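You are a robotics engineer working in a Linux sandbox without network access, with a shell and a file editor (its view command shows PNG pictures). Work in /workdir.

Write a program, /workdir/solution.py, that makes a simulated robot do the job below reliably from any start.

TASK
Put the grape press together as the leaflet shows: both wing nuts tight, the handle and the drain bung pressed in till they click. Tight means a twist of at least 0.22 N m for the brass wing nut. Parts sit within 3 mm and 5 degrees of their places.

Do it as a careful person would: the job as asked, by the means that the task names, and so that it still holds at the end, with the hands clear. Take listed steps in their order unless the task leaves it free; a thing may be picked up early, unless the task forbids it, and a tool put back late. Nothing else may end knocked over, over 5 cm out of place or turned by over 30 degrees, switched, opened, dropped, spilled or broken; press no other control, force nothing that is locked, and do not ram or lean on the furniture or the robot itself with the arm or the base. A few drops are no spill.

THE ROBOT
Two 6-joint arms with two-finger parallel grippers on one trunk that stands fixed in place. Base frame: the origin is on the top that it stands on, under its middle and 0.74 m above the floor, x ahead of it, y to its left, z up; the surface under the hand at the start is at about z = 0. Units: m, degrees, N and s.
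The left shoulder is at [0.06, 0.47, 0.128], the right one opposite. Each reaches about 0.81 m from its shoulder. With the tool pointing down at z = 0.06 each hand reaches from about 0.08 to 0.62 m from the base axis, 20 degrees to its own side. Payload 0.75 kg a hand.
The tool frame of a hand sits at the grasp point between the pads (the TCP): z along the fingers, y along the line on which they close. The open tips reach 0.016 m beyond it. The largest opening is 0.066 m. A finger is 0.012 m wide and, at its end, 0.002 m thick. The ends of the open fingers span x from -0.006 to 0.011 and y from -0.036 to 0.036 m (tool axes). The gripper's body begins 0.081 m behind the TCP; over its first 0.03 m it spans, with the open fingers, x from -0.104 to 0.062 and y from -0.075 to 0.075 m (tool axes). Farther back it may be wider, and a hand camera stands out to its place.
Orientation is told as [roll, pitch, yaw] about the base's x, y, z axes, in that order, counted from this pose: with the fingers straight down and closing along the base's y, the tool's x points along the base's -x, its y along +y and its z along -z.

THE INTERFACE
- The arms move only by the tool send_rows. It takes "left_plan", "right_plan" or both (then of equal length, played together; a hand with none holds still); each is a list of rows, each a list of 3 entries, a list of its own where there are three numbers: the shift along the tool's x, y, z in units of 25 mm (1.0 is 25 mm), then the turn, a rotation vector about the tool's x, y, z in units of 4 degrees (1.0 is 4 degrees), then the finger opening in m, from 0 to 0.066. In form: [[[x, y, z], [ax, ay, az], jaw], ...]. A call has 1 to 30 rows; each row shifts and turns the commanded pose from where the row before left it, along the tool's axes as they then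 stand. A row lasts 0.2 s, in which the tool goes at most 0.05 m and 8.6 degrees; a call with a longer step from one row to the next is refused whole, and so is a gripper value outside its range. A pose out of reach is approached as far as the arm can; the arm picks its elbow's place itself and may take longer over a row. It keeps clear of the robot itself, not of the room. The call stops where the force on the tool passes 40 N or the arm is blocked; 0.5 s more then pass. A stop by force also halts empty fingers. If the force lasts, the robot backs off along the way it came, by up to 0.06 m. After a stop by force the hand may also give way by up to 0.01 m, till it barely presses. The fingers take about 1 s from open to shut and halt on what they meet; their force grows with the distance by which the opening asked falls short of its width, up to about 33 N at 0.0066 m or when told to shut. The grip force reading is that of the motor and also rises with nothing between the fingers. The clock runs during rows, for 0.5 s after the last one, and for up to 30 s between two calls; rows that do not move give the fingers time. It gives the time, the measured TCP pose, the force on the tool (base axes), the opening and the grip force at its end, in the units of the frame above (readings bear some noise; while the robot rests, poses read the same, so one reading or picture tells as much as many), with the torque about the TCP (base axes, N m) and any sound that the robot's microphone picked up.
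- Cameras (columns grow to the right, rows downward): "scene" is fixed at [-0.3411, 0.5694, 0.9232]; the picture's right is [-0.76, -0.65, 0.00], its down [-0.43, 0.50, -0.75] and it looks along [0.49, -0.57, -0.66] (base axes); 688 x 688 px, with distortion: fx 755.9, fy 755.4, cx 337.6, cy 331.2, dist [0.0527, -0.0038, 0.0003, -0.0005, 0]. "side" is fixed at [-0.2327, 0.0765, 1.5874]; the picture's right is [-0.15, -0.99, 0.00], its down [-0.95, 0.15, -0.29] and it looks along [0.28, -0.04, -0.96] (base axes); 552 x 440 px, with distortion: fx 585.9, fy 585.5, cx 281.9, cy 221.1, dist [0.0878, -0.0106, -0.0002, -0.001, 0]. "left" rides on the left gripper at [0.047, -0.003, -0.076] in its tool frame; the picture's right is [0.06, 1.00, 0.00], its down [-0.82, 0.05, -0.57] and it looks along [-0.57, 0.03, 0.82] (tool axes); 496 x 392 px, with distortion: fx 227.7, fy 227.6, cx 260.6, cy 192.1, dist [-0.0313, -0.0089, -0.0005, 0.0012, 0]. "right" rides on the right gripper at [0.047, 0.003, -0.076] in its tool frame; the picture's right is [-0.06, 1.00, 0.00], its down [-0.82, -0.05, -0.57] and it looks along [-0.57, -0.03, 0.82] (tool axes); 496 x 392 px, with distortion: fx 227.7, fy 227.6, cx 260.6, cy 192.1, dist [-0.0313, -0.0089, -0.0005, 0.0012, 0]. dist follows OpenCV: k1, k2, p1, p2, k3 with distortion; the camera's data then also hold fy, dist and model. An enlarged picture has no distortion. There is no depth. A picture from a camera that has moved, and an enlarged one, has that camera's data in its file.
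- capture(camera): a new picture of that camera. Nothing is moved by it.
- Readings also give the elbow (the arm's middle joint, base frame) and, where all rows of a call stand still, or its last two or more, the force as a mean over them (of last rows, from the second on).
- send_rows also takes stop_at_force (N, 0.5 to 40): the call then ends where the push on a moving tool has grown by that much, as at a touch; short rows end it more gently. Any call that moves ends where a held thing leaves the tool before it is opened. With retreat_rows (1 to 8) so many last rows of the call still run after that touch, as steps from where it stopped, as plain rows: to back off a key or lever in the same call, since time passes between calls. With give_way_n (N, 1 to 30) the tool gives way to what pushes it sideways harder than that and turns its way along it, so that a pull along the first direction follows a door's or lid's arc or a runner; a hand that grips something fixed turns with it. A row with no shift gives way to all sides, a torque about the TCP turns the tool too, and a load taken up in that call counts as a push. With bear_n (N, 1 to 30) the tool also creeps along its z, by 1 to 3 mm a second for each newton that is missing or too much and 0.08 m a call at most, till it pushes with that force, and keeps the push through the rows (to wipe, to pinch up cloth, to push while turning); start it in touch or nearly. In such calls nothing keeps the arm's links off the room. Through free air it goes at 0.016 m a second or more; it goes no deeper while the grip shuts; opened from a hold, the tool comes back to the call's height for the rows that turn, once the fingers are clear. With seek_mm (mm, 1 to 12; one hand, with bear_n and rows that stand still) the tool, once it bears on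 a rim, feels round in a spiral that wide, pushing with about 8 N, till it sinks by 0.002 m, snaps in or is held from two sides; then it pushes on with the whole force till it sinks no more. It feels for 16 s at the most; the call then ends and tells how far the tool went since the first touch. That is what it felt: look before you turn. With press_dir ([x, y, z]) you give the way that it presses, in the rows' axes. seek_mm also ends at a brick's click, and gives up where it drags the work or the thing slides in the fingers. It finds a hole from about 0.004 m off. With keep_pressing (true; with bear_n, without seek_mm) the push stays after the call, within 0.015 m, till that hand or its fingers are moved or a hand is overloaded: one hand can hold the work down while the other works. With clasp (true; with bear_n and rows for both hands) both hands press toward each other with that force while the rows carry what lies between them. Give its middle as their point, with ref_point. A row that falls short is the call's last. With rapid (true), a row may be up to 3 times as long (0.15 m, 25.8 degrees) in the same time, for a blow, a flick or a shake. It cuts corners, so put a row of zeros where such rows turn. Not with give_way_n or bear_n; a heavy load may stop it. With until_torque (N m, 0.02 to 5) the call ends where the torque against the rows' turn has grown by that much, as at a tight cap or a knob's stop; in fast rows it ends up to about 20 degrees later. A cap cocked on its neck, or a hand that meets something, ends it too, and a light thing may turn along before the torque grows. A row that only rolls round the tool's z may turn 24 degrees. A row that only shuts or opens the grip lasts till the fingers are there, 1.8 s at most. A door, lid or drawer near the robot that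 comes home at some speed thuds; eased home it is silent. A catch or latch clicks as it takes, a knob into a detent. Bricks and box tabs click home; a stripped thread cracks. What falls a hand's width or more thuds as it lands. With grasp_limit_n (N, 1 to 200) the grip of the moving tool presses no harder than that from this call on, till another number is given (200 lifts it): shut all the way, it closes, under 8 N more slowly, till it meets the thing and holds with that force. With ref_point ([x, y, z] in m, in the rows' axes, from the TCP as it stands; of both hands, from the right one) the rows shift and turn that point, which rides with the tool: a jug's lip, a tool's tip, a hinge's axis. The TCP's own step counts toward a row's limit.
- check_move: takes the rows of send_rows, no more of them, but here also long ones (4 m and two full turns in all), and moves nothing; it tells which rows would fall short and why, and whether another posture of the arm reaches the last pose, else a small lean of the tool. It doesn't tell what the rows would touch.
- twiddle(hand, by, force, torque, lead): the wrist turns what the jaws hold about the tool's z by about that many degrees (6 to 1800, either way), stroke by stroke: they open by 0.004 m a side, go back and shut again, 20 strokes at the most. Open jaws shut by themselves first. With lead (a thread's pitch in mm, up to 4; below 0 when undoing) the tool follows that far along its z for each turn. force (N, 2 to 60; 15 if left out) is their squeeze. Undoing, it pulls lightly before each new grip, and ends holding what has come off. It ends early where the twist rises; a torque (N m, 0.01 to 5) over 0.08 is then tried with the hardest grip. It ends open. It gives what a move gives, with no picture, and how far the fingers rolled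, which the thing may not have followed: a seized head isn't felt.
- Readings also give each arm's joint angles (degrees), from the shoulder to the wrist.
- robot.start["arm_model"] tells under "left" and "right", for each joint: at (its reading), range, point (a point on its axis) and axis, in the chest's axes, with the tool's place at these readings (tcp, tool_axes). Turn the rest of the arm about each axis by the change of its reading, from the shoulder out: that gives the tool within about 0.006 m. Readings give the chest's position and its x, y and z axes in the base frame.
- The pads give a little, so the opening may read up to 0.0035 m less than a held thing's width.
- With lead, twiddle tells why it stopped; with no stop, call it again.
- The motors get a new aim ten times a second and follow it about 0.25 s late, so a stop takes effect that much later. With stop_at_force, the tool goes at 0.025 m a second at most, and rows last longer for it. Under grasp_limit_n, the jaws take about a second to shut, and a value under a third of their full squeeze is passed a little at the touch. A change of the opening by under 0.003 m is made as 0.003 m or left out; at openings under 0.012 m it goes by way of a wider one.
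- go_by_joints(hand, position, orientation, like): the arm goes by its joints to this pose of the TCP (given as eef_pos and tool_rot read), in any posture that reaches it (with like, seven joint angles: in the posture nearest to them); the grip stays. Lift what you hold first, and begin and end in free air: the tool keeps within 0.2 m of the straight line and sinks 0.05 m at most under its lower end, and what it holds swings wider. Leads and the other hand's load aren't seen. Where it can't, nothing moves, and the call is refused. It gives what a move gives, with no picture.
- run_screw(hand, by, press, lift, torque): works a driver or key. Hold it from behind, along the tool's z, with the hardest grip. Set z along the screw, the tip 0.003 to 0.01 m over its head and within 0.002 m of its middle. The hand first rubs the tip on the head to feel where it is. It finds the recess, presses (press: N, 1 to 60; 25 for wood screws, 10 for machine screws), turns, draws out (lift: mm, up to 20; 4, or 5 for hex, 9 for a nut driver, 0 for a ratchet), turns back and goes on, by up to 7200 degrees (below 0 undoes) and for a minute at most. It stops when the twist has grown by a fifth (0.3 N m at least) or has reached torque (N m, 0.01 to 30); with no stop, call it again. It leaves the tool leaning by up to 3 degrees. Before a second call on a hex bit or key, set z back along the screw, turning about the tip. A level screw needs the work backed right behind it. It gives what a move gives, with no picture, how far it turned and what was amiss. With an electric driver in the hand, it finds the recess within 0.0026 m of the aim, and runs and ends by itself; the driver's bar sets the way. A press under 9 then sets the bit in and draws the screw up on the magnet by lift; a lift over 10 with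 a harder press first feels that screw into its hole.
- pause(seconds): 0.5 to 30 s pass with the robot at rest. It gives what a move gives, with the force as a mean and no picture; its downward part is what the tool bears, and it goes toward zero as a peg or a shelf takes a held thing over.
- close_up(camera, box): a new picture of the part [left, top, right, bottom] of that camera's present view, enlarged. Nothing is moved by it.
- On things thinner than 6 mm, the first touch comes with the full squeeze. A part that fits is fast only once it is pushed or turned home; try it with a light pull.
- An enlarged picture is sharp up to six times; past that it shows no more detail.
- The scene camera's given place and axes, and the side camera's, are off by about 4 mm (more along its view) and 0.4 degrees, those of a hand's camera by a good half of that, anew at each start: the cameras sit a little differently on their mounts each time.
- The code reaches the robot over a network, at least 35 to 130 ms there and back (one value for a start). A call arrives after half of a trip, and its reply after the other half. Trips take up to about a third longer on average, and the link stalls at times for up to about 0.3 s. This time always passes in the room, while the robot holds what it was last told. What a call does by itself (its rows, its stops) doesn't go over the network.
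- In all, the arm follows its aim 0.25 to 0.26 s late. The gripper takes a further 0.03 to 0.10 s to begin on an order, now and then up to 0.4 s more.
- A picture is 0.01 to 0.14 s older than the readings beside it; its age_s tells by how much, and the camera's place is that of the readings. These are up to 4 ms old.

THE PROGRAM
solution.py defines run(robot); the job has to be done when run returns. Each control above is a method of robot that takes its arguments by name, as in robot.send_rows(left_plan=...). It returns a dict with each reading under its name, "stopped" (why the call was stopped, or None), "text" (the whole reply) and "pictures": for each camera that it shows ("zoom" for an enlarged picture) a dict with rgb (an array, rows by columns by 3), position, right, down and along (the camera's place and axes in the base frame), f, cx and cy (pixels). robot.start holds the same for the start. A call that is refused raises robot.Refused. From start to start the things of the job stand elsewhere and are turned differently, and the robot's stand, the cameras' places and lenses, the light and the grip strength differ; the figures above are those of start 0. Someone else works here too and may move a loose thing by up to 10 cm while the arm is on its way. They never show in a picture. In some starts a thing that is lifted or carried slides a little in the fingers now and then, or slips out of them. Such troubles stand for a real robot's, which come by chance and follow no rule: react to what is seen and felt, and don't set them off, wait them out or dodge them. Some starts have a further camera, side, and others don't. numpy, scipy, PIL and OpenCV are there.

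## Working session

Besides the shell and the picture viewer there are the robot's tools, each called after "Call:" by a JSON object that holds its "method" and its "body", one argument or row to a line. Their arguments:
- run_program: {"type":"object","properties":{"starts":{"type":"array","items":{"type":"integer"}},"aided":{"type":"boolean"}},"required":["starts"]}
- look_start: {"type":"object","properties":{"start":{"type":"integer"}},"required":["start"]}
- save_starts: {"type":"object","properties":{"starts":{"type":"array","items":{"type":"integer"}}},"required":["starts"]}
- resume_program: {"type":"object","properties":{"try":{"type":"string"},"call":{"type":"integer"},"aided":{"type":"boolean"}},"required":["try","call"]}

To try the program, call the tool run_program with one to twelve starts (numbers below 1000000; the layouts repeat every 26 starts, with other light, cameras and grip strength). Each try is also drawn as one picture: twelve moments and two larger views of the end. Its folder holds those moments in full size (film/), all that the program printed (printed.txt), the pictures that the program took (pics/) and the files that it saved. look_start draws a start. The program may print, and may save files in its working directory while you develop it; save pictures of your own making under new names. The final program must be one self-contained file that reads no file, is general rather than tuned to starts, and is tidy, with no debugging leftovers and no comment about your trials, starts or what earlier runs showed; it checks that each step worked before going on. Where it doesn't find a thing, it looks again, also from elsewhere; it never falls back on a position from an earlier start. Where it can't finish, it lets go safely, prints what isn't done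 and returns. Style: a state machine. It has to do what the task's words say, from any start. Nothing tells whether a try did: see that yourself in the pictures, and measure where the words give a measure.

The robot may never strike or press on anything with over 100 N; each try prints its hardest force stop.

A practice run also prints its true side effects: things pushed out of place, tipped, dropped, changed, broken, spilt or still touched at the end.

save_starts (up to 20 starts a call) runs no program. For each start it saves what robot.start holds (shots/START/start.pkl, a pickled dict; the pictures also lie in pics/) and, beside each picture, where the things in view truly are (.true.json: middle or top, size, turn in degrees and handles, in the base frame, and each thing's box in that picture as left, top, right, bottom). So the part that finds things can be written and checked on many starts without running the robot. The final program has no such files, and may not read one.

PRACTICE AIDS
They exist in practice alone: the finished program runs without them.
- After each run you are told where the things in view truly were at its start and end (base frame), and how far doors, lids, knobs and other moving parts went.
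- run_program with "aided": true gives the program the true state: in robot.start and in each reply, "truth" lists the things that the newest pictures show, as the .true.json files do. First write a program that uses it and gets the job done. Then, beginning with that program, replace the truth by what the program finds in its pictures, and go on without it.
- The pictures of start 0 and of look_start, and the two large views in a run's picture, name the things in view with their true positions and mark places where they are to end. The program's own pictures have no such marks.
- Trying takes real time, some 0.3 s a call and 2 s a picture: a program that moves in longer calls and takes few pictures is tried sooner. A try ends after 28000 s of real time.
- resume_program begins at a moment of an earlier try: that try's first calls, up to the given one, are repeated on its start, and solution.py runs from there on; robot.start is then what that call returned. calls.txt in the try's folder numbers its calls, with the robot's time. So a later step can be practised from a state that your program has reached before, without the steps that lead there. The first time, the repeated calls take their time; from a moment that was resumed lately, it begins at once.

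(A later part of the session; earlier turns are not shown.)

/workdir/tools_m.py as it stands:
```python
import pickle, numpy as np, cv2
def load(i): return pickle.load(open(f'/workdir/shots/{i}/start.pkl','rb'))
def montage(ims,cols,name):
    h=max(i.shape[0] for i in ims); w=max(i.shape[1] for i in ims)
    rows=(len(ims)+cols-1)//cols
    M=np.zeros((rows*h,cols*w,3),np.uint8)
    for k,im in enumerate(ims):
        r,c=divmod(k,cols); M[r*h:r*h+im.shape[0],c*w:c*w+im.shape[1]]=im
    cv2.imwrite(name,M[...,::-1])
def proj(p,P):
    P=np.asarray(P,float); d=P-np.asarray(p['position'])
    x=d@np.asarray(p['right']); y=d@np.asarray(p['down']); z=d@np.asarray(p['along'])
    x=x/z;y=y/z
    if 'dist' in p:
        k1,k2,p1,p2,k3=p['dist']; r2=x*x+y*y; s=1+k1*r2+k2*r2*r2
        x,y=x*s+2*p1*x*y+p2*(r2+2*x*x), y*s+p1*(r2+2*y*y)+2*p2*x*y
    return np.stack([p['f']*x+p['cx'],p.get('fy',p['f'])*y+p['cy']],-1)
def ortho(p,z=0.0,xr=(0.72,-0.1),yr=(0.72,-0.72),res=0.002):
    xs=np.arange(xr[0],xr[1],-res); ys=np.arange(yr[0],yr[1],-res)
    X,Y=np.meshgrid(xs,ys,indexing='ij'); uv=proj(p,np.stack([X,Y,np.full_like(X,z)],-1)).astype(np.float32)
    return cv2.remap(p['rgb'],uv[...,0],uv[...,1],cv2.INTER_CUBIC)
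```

```bash
cd /workdir && cat src/d_vision.py; cat dev.py | head -80; cat tmp/p3.py
```

```text
# ---------------------------------------------------------------- pictures

class Picture:
    """A picture with its lens and the pose of its camera."""

    def __init__(self, data, camera=None, white=None):
        self.rgb = np.ascontiguousarray(data["rgb"])
        self.size = np.array(self.rgb.shape[1::-1])
        self.f = np.array([data["f"], data.get("fy", data["f"])])
        self.centre = np.array([data["cx"], data["cy"]])
        self.dist = np.array(data["dist"], float) if "dist" in data else None
        if camera is None:
            axes = np.stack([data["right"], data["down"], data["along"]], 1)
            camera = pose(data["position"], Rotation.from_matrix(axes).as_matrix())
        self.camera = camera
        self.arm = self.reading = self.width = None
        self.log = np.log(cv2.GaussianBlur(self.rgb.astype(np.float32), (0, 0), 0.7) + 12.0)
        self.white = self._table_colour() if white is None else white
        self.log -= self.white
        self._grain, self._likeness = {}, {}

    def _table_colour(self):
        """The bench top's colour, which stands for the light and the camera's cast."""
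        log = self.log[::4, ::4].reshape(-1, 3)
        log = log[log[:, 1] > math.log(70)]
        chroma = log[:, :2] - log[:, 1:]
        cast, level = np.array([0.125, 0.175]), math.log(110)
        for radius in (0.09, 0.06, 0.04):
            near = np.abs(chroma - cast).max(1) < radius
            if near.sum() > 300:
                cast, level = np.median(chroma[near], 0), np.median(log[near, 1])
        return np.float32([level + cast[0], level, level - cast[1]])

    def grain(self, blur):
        """Per pixel the direction of the edges near it, as a doubled angle weighted by their strength."""
        if blur not in self._grain:
            grey = self.log.mean(2, keepdims=True)
            mixed = np.concatenate([grey, 2 * (self.log - grey)], 2)
            gx, gy = (cv2.Sobel(mixed, cv2.CV_32F, *d, scale=0.25) for d in ((1, 0), (0, 1)))
            xx, yy, xy = (gx * gx).sum(2), (gy * gy).sum(2), (gx * gy).sum(2)
            field = np.stack([xx - yy, 2 * xy], 2) / (xx + yy + 0.12 ** 2)[..., None]
            self._grain[blur] = cv2.GaussianBlur(field, (0, 0), blur) * np.float32(max(1.0, 0.6 * blur))
        return self._grain[blur]

    def likeness(self, material):
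        if material not in self._likeness:
            self._likeness[material] = np.float32(likeness(self.log, material))
        return self._likeness[material]

    def pixels(self, points):
        """Where points, given in the camera's axes, show."""
        xy = points[..., :2] / np.maximum(points[..., 2:], 1e-3)
        if self.dist is not None:
            k1, k2, p1, p2 = self.dist[:4]
            x, y = xy[..., 0], xy[..., 1]
            r2 = np.minimum(x * x + y * y, 2.5)
            s = 1 + k1 * r2 + k2 * r2 * r2
            xy = np.stack([x * s + 2 * p1 * x * y + p2 * (r2 + 2 * x * x),
                           y * s + p1 * (r2 + 2 * y * y) + 2 * p2 * x * y], -1)
        return xy * self.f + self.centre

    def project(self, points):
        return self.pixels(place(inverse(self.camera), points))

    def inside(self, uv, border=0.0):
        return np.all((uv >= border) & (uv <= self.size - 1 - border), axis=-1)


def triangles_in_view(placed):
    """The faces of (mesh, pose in the camera) pairs that look at the camera."""
    found = [np.zeros((0, 3, 3))]
    for mesh, T in placed:
        tri = place(T, mesh.corners)[mesh.faces]
        facing = np.einsum("ij,ij->i", np.cross(tri[:, 1] - tri[:, 0], tri[:, 2] - tri[:, 0]), tri[:, 0]) < 0
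        found.append(tri[facing & (tri[:, :, 2].max(1) > 0.005)])
    return np.concatenate(found)


def hidden(points, tri, gap=0.5 * MM):
    """Which points lie behind one of the triangles; all in the camera's axes."""
    out = np.zeros(len(points), bool)
    if not len(points) or not len(tri):
        return out
    uv = (points[:, :2] / points[:, 2:]).astype(np.float32)
    flat = (tri[:, :, :2] / np.maximum(tri[:, :, 2:], 1e-5)).astype(np.float32)
    lo, hi = flat.min(1), flat.max(1)
    near = np.all((lo <= uv.max(0)) & (hi >= uv.min(0)), axis=1)
    tri, lo, hi = tri[near], lo[near], hi[near]
    i, j = np.nonzero((uv[:, :1] >= lo[:, 0]) & (uv[:, :1] <= hi[:, 0]) & (uv[:, 1:] >= lo[:, 1]) & (uv[:, 1:] <= hi[:, 1]))
    sides = np.cross(tri, np.roll(tri, -1, axis=1))
    w = np.einsum("ijk,ik->ij", sides[j], points[i])
    volume = np.einsum("ij,ij->i", sides[:, 0], tri[:, 2])
    within = np.all(w <= 0, axis=1)
    i, reach = i[within], volume[j[within]] / np.minimum(w[within].sum(1), -1e-30)
    out[i[(1 - reach) * np.linalg.norm(points[i], axis=1) > gap]] = True
    return out


class Outline:
    """Sample points on the edges of one mesh that a picture shows."""

    def __init__(self, picture, mesh, T, tri, spacing=4.0, limit=700):
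        corners = place(T, mesh.corners)
        a, b = corners[mesh.edges[:, 0]], corners[mesh.edges[:, 1]]
        n = mesh.normals @ T[:3, :3].T
        facing = -np.einsum("ijk,ik->ij", n, a) / np.linalg.norm(a, axis=1, keepdims=True)
        front = facing > 0
        border = front[:, 0] != front[:, 1]
        crease = front.all(1) & (np.einsum("ij,ij->i", n[:, 0], n[:, 1]) < 0.8) & (facing.min(1) > 0.1)
        use = np.flatnonzero((border | crease | (mesh.rim & (facing[:, 0] > 0.15)))
                             & (np.minimum(a[:, 2], b[:, 2]) > 0.01))
        length = np.minimum(np.linalg.norm(picture.pixels(a[use]) - picture.pixels(b[use]), axis=1), 1500)
        ends = np.cumsum(length)
        total = ends[-1] if len(use) else 0.0
        spacing = max(spacing, total / (3 * limit))
        at = np.arange(spacing / 2, total, spacing)
        k = np.searchsorted(ends, at)
        edge, share = use[k], 1 - (ends[k] - at) / length[k]
        points = a[edge] + share[:, None] * (b[edge] - a[edge])
        uv = picture.pixels(points)
        along = picture.pixels(points + 1e-3 * (b[edge] - a[edge])) - uv
        along /= np.maximum(np.linalg.norm(along, axis=1, keepdims=True), 1e-12)
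        keep = np.flatnonzero(picture.inside(uv, 3))
        keep = keep[~hidden(points[keep], tri)]
        if len(keep) > limit:
            keep = keep[np.linspace(0, len(keep) - 1, limit).astype(int)]
        self.edge, self.share = edge[keep], share[keep]
        self.points = place(inverse(T), points[keep])
        self.rim, self.border = mesh.rim[self.edge], border[self.edge]
        self.material = mesh.edge_material[self.edge]
        own_side = np.where(front[self.edge, 0] & ~self.rim, 1.0, -1.0)
        self.normal = np.stack([-along[keep, 1], along[keep, 0]], 1) * own_side[:, None]

    def __len__(self):
        return len(self.points)


def soft(x):
    return 0.5 + 0.5 * np.tanh(x)


def likeness(log, material):
    """From 0 to 1, how well colours, taken relative to the bench top's, suit a material."""
    a, b, v = log[..., 0] - log[..., 1], log[..., 1] - log[..., 2], log[..., 1]
    if material == RED:
        return soft((a - 0.22) / 0.1) * soft((0.5 * a - b - 0.02) / 0.08)
    if material == OAK:
        return soft((a + b - 0.17) / 0.07) * soft((b - 0.3 * a) / 0.06) * soft((a - 0.3 * b) / 0.05)
    if material == BRASS:
        return soft((b - 1.7 * a - 0.1) / 0.1) * soft((b - 0.22) / 0.1)
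    if material == BLACK:
        return soft((-0.4 - v) / 0.2) * soft((0.03 - a - b) / 0.08)
    if material == TIN:
        return soft((-0.04 - a - b) / 0.04) * soft((v + 0.75) / 0.2)
    if material == PAPER:
        return soft((v - 0.22) / 0.1) * soft(-(a + b) / 0.05)
    return np.full(a.shape, 0.6, np.float32)


def suits(log, materials):
    """likeness for rows of colours, each row with a material of its own."""
    out = np.empty(log.shape[:-1], np.float32)
    for material in np.unique(materials):
        rows = materials == material
        out[rows] = likeness(log[rows], material)
    return out


def edge_profiles(picture, outline, uv, reach):
    """How much each place within reach along each sample's normal looks like its edge."""
    step = 0.5 if reach <= 8 else 1.0
    pad = int(2 / step)
    s = np.arange(-reach - 2, reach + 2.01, step, dtype=np.float32)
    n = outline.normal.astype(np.float32)
    line = uv.astype(np.float32)[:, None] + s[None, :, None] * n[:, None]
    along = np.stack([n[:, 1], -n[:, 0]], 1)[:, None]
    colour = sum(cv2.remap(picture.log, line + k * along, None, cv2.INTER_LINEAR, borderMode=cv2.BORDER_REPLICATE)
                 for k in (-1.2, 0.0, 1.2)) / 3
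    half = pad // 2
    change = colour[:, pad + half:-half] - colour[:, half:-pad - half]
    grey = change.mean(2)
    strength = np.sqrt(grey ** 2 + 4 * ((change - grey[..., None]) ** 2).sum(2))
    strength = np.where(outline.rim[:, None], np.maximum(-grey, 0), strength)
    return s[pad:-pad], strength, 0.1 + 0.9 * suits(colour[:, :-2 * pad], outline.material)


def edge_candidates(picture, outline, uv, reach, count=4):
    """The few best edge places of each sample, as offsets along its normal with weights."""
    s, strength, like = edge_profiles(picture, outline, uv, reach)
    lo, mid, hi = strength[:, :-2], strength[:, 1:-1], strength[:, 2:]
    weight = np.where((mid >= lo) & (mid > hi), mid ** 2 / (mid ** 2 + 0.1 ** 2) * like[:, 1:-1], 0)
    fine = s[1:-1] + (s[1] - s[0]) * 0.5 * (lo - hi) / np.minimum(lo - 2 * mid + hi, -1e-9)
    best = np.argsort(-weight, axis=1)[:, :count]
    weight = np.take_along_axis(weight, best, 1)
    return np.where(weight > 0, np.take_along_axis(fine, best, 1), 0), weight


class View:
    """A picture, its camera's pose in some frame, and the things there that may be in the way."""

    def __init__(self, picture, camera, blockers=()):
        self.picture, self.to_camera = picture, inverse(camera)
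        self.blockers = triangles_in_view([(mesh, self.to_camera @ T) for mesh, T in blockers])
        self._clear = None

    def sight(self, points):
        """For a grid of far points: their pixels, and weights that are zero where they do not show."""
        picture = self.picture
        if self._clear is None:
            uv = np.stack(np.meshgrid(*(np.arange(4, n, 8) for n in picture.size)), -1)
            rays = np.concatenate([(uv - picture.centre) / picture.f, np.ones(uv.shape[:2] + (1,))], 2) * 3
            clear = np.float32(~hidden(rays.reshape(-1, 3), self.blockers)).reshape(uv.shape[:2])
            self._clear = cv2.erode(clear, np.ones((3, 3)))
        local = place(self.to_camera, points).astype(np.float32)
        uv, depth = picture.pixels(local).astype(np.float32), local[..., 2]
        height = (inverse(self.to_camera)[2, 3] - points[..., 2]).astype(np.float32)
        sharpness = np.minimum(picture.f[0] / np.maximum(depth, 0.05) / 600, 1.5) * height ** 2 / (local ** 2).sum(-1)
        return uv, cv2.remap(self._clear, uv / 8 - 0.5, None, cv2.INTER_NEAREST) * (depth > 0.05) * sharpness ** 2

    def outline(self, mesh, T, **options):
        T = self.to_camera @ T
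        return Outline(self.picture, mesh, T, np.concatenate([self.blockers, triangles_in_view([(mesh, T)])]), **options)

    def pixels(self, T, points):
        return self.picture.pixels(place(self.to_camera @ T, points))

    def scale(self, point):
        """Pixels per metre at a point."""
        return self.picture.f[0] / max(0.03, place(self.to_camera, point)[2])


class Fit:
    """A fitted pose with its covariance, the share of the edge samples that were found, and their number."""

    def __init__(self, T, cov=None, share=0.0, count=0):
        self.T, self.cov, self.share, self.count = T, cov, share, count


def spread(shift, angle):
    """The covariance of a nudge from standard deviations in mm and degrees."""
    return np.diag(np.r_[np.broadcast_to(shift, 3) * MM, np.broadcast_to(angle, 3) * DEG] ** 2 + 1e-12)


def about(cov, lever):
    """The covariance of a body's nudge, told for the point that lies `lever` from the one it was told for."""
    A = np.eye(6)
    A[:3, 3:] = np.cross(np.eye(3), lever).T
    return A @ cov @ A.T


def turned(cov, R):
    A = np.kron(np.eye(2), R)
    return A @ cov @ A.T


def fit_pose(mesh, prior, cov, views, start=None, widths=(3, 2, 1.2, 0.8, 0.6)):
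    """Slides a mesh onto the edges in the views, from a start pose and with a prior."""
    stiffness = np.linalg.inv(cov)
    x = np.zeros(6) if start is None else offset(prior, start)
    result = Fit(nudged(prior, x), cov)
    fine = max(1.0, 0.35 * MM * max(view.scale(prior[:3, 3]) for view in views))
    for index, width in enumerate(np.maximum(widths, 0.6 * fine)):
        T = nudged(prior, x)
        if index % 2 == 0:
            outlines = [(view, view.outline(mesh, T, spacing=3.0)) for view in views]
        rows = []
        for view, outline in outlines:
            if len(outline):
                uv = view.pixels(T, outline.points)
                moved = [view.pixels(nudged(T, 1e-5 * e), outline.points) - uv for e in np.eye(6)]
                rows.append(((np.stack(moved, 1) * outline.normal[:, None]).sum(2) / 1e-5,
                             *edge_candidates(view.picture, outline, uv, max(3, int(2.5 * width)))))
        if not rows:
            break
        J, places, weight = (np.concatenate(column) for column in zip(*rows))
        step, noise = np.zeros(6), 6 * width ** 2
        for _ in range(7):
            p = weight * np.exp(-0.5 * ((places - (J @ step)[:, None]) / width) ** 2)
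            p /= p.sum(1, keepdims=True) + 0.1
            H = J.T @ (J * p.sum(1, keepdims=True)) / noise + stiffness
            step = np.linalg.solve(H, J.T @ (p * places).sum(1) / noise - stiffness @ x)
        x = offset(prior, nudged(T, step))
        found = (weight * np.exp(-0.5 * ((places - (J @ step)[:, None]) / fine) ** 2)).max(1)
        result = Fit(nudged(prior, x), np.linalg.inv(H), float(found.mean()), len(found))
    return result


def pose_scores(mesh, T, nudges, views, blur):
    """How well the mesh's edges meet the pictures' at each small nudge of the pose T."""
    total, count = np.zeros(len(nudges)), 0
    turns = Rotation.from_rotvec(nudges[:, 3:]).as_matrix()
    for view in views:
        outline = view.outline(mesh, T, spacing=3.0, limit=160)
        if not len(outline):
            continue
        picture, R = view.picture, view.to_camera[:3, :3]
        points = np.einsum("kij,nj->nki", R @ turns, outline.points @ T[:3, :3].T)
        uv = picture.pixels(points + place(view.to_camera, T[:3, 3] + nudges[:, :3])).astype(np.float32)
        n = outline.normal.astype(np.float32)
        doubled = np.stack([n[:, 0] ** 2 - n[:, 1] ** 2, 2 * n[:, 0] * n[:, 1]], 1)
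        edge = (cv2.remap(picture.grain(blur), uv, None, cv2.INTER_LINEAR) * doubled[:, None]).sum(2)
        colour = cv2.remap(picture.log, uv - (1.5 + blur) * n[:, None], None, cv2.INTER_NEAREST)
        total += (np.minimum(edge, 0.8) * (0.25 + 0.75 * suits(colour, outline.material))).sum(0)
        count += len(outline)
    return total / max(count, 20)


def find_pose(mesh, prior, cov, views, tries=3, samples=1500):
    """Searches the prior's spread for the mesh, and fits it from the most promising poses."""
    values, axes = np.linalg.eigh(cov)
    draws = np.random.default_rng(0).uniform(-2.5, 2.5, (samples, 6))
    draws[0] = 0
    nudges = draws * np.sqrt(np.maximum(values, 0)) @ axes.T
    reach = max(view.scale(prior[:3, 3]) for view in views) * math.sqrt(np.linalg.eigvalsh(cov[:3, :3])[-1])
    blur = 1.5 if reach < 8 else 3.0 if reach < 25 else 5.0
    scores = pose_scores(mesh, prior, nudges, views, blur) - 0.002 * (draws ** 2).sum(1)
    corners = place(pose(R=prior[:3, :3]), mesh.corners[::max(1, len(mesh.corners) // 12)])
    apart = 1.5 * blur / max(view.scale(prior[:3, 3]) for view in views)
    fits = [fit_pose(mesh, prior, cov, views)] if tries > 1 else []
    for _ in range(tries):
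        best = nudges[np.argmax(scores)]
        fits.append(fit_pose(mesh, prior, cov, views, nudged(prior, best), (1.3 * blur, blur, 1.5, 1.0, 0.8, 0.6)))
        d = nudges - best
        scores[np.linalg.norm(d[:, None, :3] + np.cross(d[:, None, 3:], corners), axis=2).max(1) < apart] = -1
    stiffness = np.linalg.inv(cov)
    return max(fits, key=lambda f: f.share * min(1.0, f.count / 30)
               - 0.002 * offset(prior, f.T) @ stiffness @ offset(prior, f.T))

from core import *
from tools_m import montage, load
import pickle
np.set_printoptions(precision=2,suppress=True,linewidth=200)
def overlay(pic,placed,scale=1,blockers=(),gamma=0.75,spacing=3.,crop=None):
    """placed: (mesh, T in camera)"""
    im=(255*(pic.rgb/255.)**gamma).astype(np.uint8)
    if scale!=1: im=cv2.resize(im,None,fx=scale,fy=scale,interpolation=cv2.INTER_CUBIC)
    tri=triangles_in_view(list(placed)+list(blockers)); al=[]
    for m,T in placed:
        o=Outline(pic,m,T,tri,spacing=spacing/scale,limit=4000)
        uv=(pic.pixels(place(T,o.points))+.5)*scale-.5; al.append(uv)
        for u in np.round(uv).astype(int): cv2.circle(im,(int(u[0]),int(u[1])),0,(0,255,255),-1)
    if crop is not None:
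        al=np.vstack(al)
        if len(al):
            lo=np.maximum(al.min(0)-crop,0).astype(int); hi=(al.max(0)+crop).astype(int); im=im[lo[1]:hi[1],lo[0]:hi[0]]
    return im
def fitsize(im,s): 
    k=s/max(im.shape[:2]); return cv2.resize(im,None,fx=k,fy=k,interpolation=cv2.INTER_AREA if k<1 else cv2.INTER_CUBIC)
def fit_dims(maker,d,free,views,sig=(12,8,5,3,2,1.5,1,1),verbose=True,dsig=5.):
    """views: list of [picture, T_world_obj(list), prior sigma(6)]; pose nudge per view"""
    d=dict(d); d0=dict(d); X=[np.zeros(6) for v in views]; nf=len(free)
    for sg in sig:
        m=maker(d); dm=[(maker({**d,k:d[k]+0.05}).corners-m.corners)/0.05 for k in free]
        rows=[]
        for i,(pic,T,pr) in enumerate(views):
            Ci=inverse(pic.camera); Tc=Ci@nudged(T,X[i]); o=Outline(pic,m,Tc,triangles_in_view([(m,Tc)]),limit=1500)
            if len(o)==0: continue
            uv=pic.pixels(place(Tc,o.points)); c,w=edge_candidates(pic,o,uv,int(max(3,2.5*sg)))
            J=np.zeros((len(o),nf+6*len(views)))
            for k in range(nf):
                e=m.edges[o.edge]; dp=dm[k][e[:,0]]*(1-o.share[:,None])+dm[k][e[:,1]]*o.share[:,None]
                J[:,k]=((pic.pixels(place(Tc,o.points+dp*0.01))-uv)*o.normal).sum(1)/0.01
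            for k in range(6):
                v=X[i].copy(); v[k]+=1e-5
                J[:,nf+6*i+k]=((pic.pixels(place(Ci@nudged(T,v),o.points))-uv)*o.normal).sum(1)/1e-5
            rows.append((J,c,w))
        J,c,w=(np.concatenate(a) for a in zip(*rows))
        P=np.r_[np.full(nf,1/dsig**2),np.concatenate([1/np.array(v[2])**2 for v in views])]; x0=np.r_[[d[k]-d0[k] for k in free],np.concatenate(X)]
        dx=np.zeros(len(P))
        for it in range(8):
            r=c-(J@dx)[:,None]; p=w*np.exp(-.5*(r/sg)**2); p/=p.sum(1,keepdims=True)+0.15; W=p.sum(1); t=(p*c).sum(1)
            H=J.T@(J*W[:,None])/(4*sg**2)+np.diag(P); dx=np.linalg.solve(H,J.T@t/(4*sg**2)-P*x0)
        for k,n in enumerate(free): d[n]+=dx[k]
        for i in range(len(views)): X[i]+=dx[nf+6*i:nf+6*i+6]
    sd=np.sqrt(np.diag(np.linalg.inv(H)))
    if verbose: print(', '.join(f'{n}={d[n]:.1f}({sd[k]:.1f})' for k,n in enumerate(free)),' inl %.2f'%W.mean())
    return d,[nudged(v[1],x) for v,x in zip(views,X)]
class Fake:
    def __init__(self,start): self.start=start
def survey_cell(s):
    import glob
    d=pickle.load(open(glob.glob(f'/workdir/runs/012_start{s}/survey.pkl')[0],'rb'))
    c=Cell(Fake(d['start']))
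    for a,m,v in zip(c.arms,d['mounts'],d['x'][:24].reshape(2,12)): a.nominal_mount=m; a.offsets=v[:6]; a.mount_error=v[6:]
    c.calibration=Calibration(c.arms,d['base'])
    c.pictures=[unraw(r,c) for r in d['pics']]
    return c
def unraw(r,c):
    p=Picture(r,r['camera'])
    if r['hand']: p.arm=c.arms[HANDS.index(r['hand'])]; p.reading=r['reading']; p.width=r['width']
    return p
def bright(rgb,g=.7): return (255*(rgb/255.)**g).astype(np.uint8)
def found_cell(s):
    import os
    f=f'/workdir/tmp/things_{s}.pkl'
    if not os.path.exists(f):
        c=survey_cell(s); c.find_things()
        pickle.dump((c.robot.start,[(a.nominal_mount,a.offsets,a.mount_error) for a in c.arms],[([n for n,v in globals().items() if v is t.kind and n.isupper()][0],t.T) for t in c.things]),open(f,'wb'))
    st,A,th=pickle.load(open(f,'rb')); c=Job(Fake(st))
    for a,v in zip(c.arms,A): a.nominal_mount,a.offsets,a.mount_error=v
    c.things=[Thing(globals()[n],T) for n,T in th]; c.base=c.things[0]; c.calibration=Calibration(c.arms,c.base.T)
    return c
LAY=[2,3,5,6,7,9,12,14,16,19,22,23]
def shot(f):
    z=np.load(f); d=dict(rgb=cv2.imdecode(z['jpg'],1),f=z['f'][0],fy=z['f'][1],cx=z['c'][0],cy=z['c'][1])
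    if len(z['dist']): d['dist']=z['dist']
    p=Picture(d,z['cam'],z['white']); p.width=float(z['width']); p.tool=z['tool']; return p,z['Ts']
def shots(pat):
from dev import *
import core,time
for s in [int(a) for a in sys.argv[1:]] or LAY:
    c=found_cell(s); t=time.time(); out=[]
    while c.open_seats() and len(out)<30:
        t0=time.time()
        try: c.choose()
        except Setback as e:
            out.append('FAIL '+str(e)); th=c.plan.thing; th.seat=c.seat; th.T=c.base.T@c.seat.T; c.finished.append(c.seat.name); continue
        p=c.plan; p.thing.T=p.rest if c.seat is None else raised(p.leave.T,-c.seat.slide); p.thing.seat=c.seat
        if c.seat is None: out.append('[relay %s %s%d %.1f (%.2f,%.2f) %.0fs]'%(p.thing.kind.name,p.arm.hand[0],p.thing.kind.grips.index(p.grip),p.cost,*p.leave.T[:2,3],time.time()-t0))
        else:
            c.finished.append(c.seat.name)
            if c.seat.kind is not STAVE or p.cost>3.5: out.append('%s %s%d %.1f'%(c.seat.name[:4],p.arm.hand[0],p.thing.kind.grips.index(p.grip),p.cost))
    print(s,'%.0fs'%(time.time()-t),' | '.join(out),flush=True)
```

```bash
cd /workdir && ./lg 033_start2 170 | tail -75; ls runs | tail -20; df -h /workdir | tail -1; nproc
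```

```text
119 254 hold beam [0.0 -0.2 0.1|-0.1 0.2 -0.0] 0.78 537 w 9.80
121 258 down 2.73
124 262 share [('r', 0, 0.2)]
124 262 == beam right grip 7 0.20 [ 0.29 -0.1   0.12]
127 272 refit beam [-0.4 0.4 0.5|0.5 -0.1 -0.0] 0.76 627
129 276 at [-0.7 -0.5 -1.1|-0.1 0.2 -0.0] q [84.07 14.35 97.79  0.24 67.45 84.06]
132 280 shut [-0.9 -0.4 -0.7|-0.0 0.1 0.2] 9.80 32.40
135 285 hold beam [0.5 0.2 -0.2|-0.4 0.0 -0.0] 0.70 541 w 9.80
137 287 base [-0.4 0.1 0.0|0.0 0.1 0.1] 0.68 656
140 291 over [0.2 -0.5 31.6|-0.1 -0.0 -0.2]
141 293 gate [0.2 -0.3 -3.4|0.2 -0.2 0.1]
142 293 hold beam [-0.2 -0.2 -0.1|0.2 -0.2 -0.1] 0.69 539 w 9.80
143 296 down [-0.4 -0.2 -1.3|0.2 -0.0 -0.0]
147 300 refit beam [0.1 0.4 -1.9|0.4 0.3 0.1] 0.72 640
147 300 seated [0.1 0.4 -1.9|0.4 0.3 0.1]
147 300 share [('r', 0, np.float64(75.7)), ('r', 0, 75.6)]
147 300 == relay wing nut right grip 6 0.73 [ 0.1  -0.12  0.  ]
149 308 refit wing nut [-1.0 0.6 0.8|0.4 0.1 -0.6] 0.70 367
150 310 at [-0.9 -0.1 -1.2|-0.1 0.3 -0.2] q [ 56.75  -0.5  137.7   14.44  24.16 -28.01]
153 314 shut [0.1 -0.5 0.2|-0.1 0.1 -0.3] 17.80 33.50
155 316 hold wing nut [0.1 0.4 -0.3|-0.3 0.0 -0.3] 0.65 335 w 17.80
157 320 hold wing nut [-0.1 -0.0 0.3|0.3 -0.0 -0.1] 0.79 334 w 17.80
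159 324 down 5.76
162 329 share [('r', 0, np.float64(75.8)), ('r', 0, np.float64(0.1))]
162 329 == relay wing nut right grip 5 0.53 [ 0.13 -0.21  0.  ]
164 334 refit wing nut [-1.5 0.1 1.4|0.1 0.3 0.4] 0.68 341
166 337 at [-0.3 0.3 -0.4|-0.0 0.0 -0.3] q [ 61.43  -4.16 138.52   0.52  45.75 -42.45]
167 338 shut [0.1 0.0 -0.3|-0.1 0.0 -0.1] 17.80 32.40
169 340 hold wing nut [-0.1 0.3 0.7|0.4 -0.0 0.2] 0.62 315 w 17.80
171 343 hold wing nut [0.1 -0.0 -0.1|0.2 -0.0 0.1] 0.72 315 w 17.80
173 347 down 4.51
176 351 share [('r', 0, np.float64(4.9)), ('r', 0, np.float64(0.1))]
176 351 == left wing nut right grip 2 4.85 [ 0.29 -0.01  0.18]
178 355 refit wing nut [-0.0 2.5 2.6|-0.3 0.5 0.2] 0.60 509
180 359 at [-0.6 -1.4 -1.6|-0.3 0.2 -0.1] q [  84.71   10.54  119.12   -2.57   47.87 -138.71]
183 364 shut [-1.5 -0.1 0.4|0.1 0.1 0.1] 39.50 33.00
186 369 hold wing nut [-1.1 0.5 0.5|-0.4 -0.6 -0.1] 0.61 502 w 39.50
188 371 base [1.0 0.2 -0.2|0.1 -0.1 0.1] 0.69 464
191 375 over [0.3 0.6 9.1|0.1 -0.0 -0.1]
192 377 gate [0.5 -0.9 0.5|0.5 -0.4 -0.1]
193 377 hold wing nut [0.0 0.0 -0.1|-0.1 0.1 -0.1] 0.63 516 w 39.50
194 384 sway [0.7 -1.3 -5.4|-0.9 0.2 -0.1]
195 384 hold wing nut [0.1 -0.1 -0.7|0.5 -0.2 0.3] 0.59 512 w 39.50
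201 395 refit wing nut [0.0 1.1 -0.5|-0.5 0.7 1.5] 0.58 657
201 395 nut [ 1.37 -0.31  7.66] [-0.48  0.67  1.46]
205 406 rolled 180 twist 0.08 [1.2 0.9 0.5] [-0.31, -0.23, 0.05] w 39.50 q3 47.91
208 410 refit wing nut [0.3 0.3 -0.6|-0.8 1.1 0.4] 0.58 661
208 410 nut [1.7  0.04 7.08] [-0.84  1.08  0.36]
212 419 rolled 179 twist 0.07 [ -7.4 -15.2  -3.9] [-0.15, -0.36, 0.05] w 39.50 q3 47.57
215 422 refit wing nut [0.0 -0.4 -0.7|-0.8 0.9 0.4] 0.61 659
215 422 nut [ 1.71 -0.39  6.41] [-0.85  0.87  0.4 ]
219 433 rolled 180 twist 0.06 [ 1.4  2.2 -0.1] [0.06, -0.31, 0.04] w 39.50 q3 48.28
222 437 refit wing nut [-0.4 0.2 -0.6|-0.9 0.9 0.8] 0.60 653
222 437 nut [ 1.29 -0.18  5.85] [-0.95  0.91  0.82]
226 446 rolled 179 twist 0.08 [-0.7  0.3  0.3] [-0.51, -0.27, 0.04] w 39.50 q3 48.42
229 450 refit wing nut [0.3 -0.1 -0.7|-0.9 0.8 0.6] 0.61 652
229 450 nut [ 1.63 -0.33  5.17] [-0.94  0.84  0.63]
232 458 rolled 179 twist 0.08 [-1.7 -1.2  0.1] [-0.47, -0.28, 0.04] w 39.50 q3 48.50
235 461 refit wing nut [-0.0 0.3 -0.7|-1.0 0.8 1.4] 0.60 645
235 461 nut [ 1.61 -0.02  4.49] [-0.95  0.81  1.38]
238 469 rolled 179 twist 0.09 [4.4 8.5 9.4] [-0.62, 0.03, 0.06] w 39.50 q3 48.22
241 473 refit wing nut [0.1 -0.1 -0.5|-1.0 0.8 0.0] 0.59 672
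241 473 nut [ 1.7  -0.13  4.  ] [-0.99  0.78  0.04]
245 483 rolled 179 twist 0.09 [-4.6 -6.6 -3.4] [-0.19, -0.32, 0.07] w 37.80 q3 48.90
248 487 refit wing nut [-0.2 -0.0 -0.8|-0.9 0.8 1.1] 0.60 649
248 487 nut [ 1.51 -0.13  3.23] [-0.92  0.77  1.11]
252 497 rolled 180 twist 0.08 [3.8 9.9 8.7] [-0.69, -0.23, 0.03] w 39.50 q3 48.68
255 501 refit wing nut [0.0 0.0 -0.5|-0.9 0.7 0.2] 0.60 659
255 501 nut [ 1.56 -0.13  2.74] [-0.88  0.73  0.21]
258 509 rolled 179 twist 0.07 [-5.4 -8.8 -1.1] [-0.01, -0.29, 0.05] w 39.50 q3 49.02
261 512 refit wing nut [-0.1 -0.1 -0.5|-1.0 0.8 -0.0] 0.59 655
261 512 nut [ 1.46 -0.18  2.23] [-0.98  0.76 -0.02]
261 512 Traceback (most recent call last):
<run_path>.Setback: the wing nut is out of reach

020_start4
021_start2
022_start2
023_start2
024_start2
025_start2
026_start2
027_start2
028_start2
029_start2
030_start14
030_start2
030_start7
031_start14
031_start2
031_start9
032_start9
033_start14
033_start2
033_start9
/dev/vda        252G  3.5G   78G   5% /
2
```

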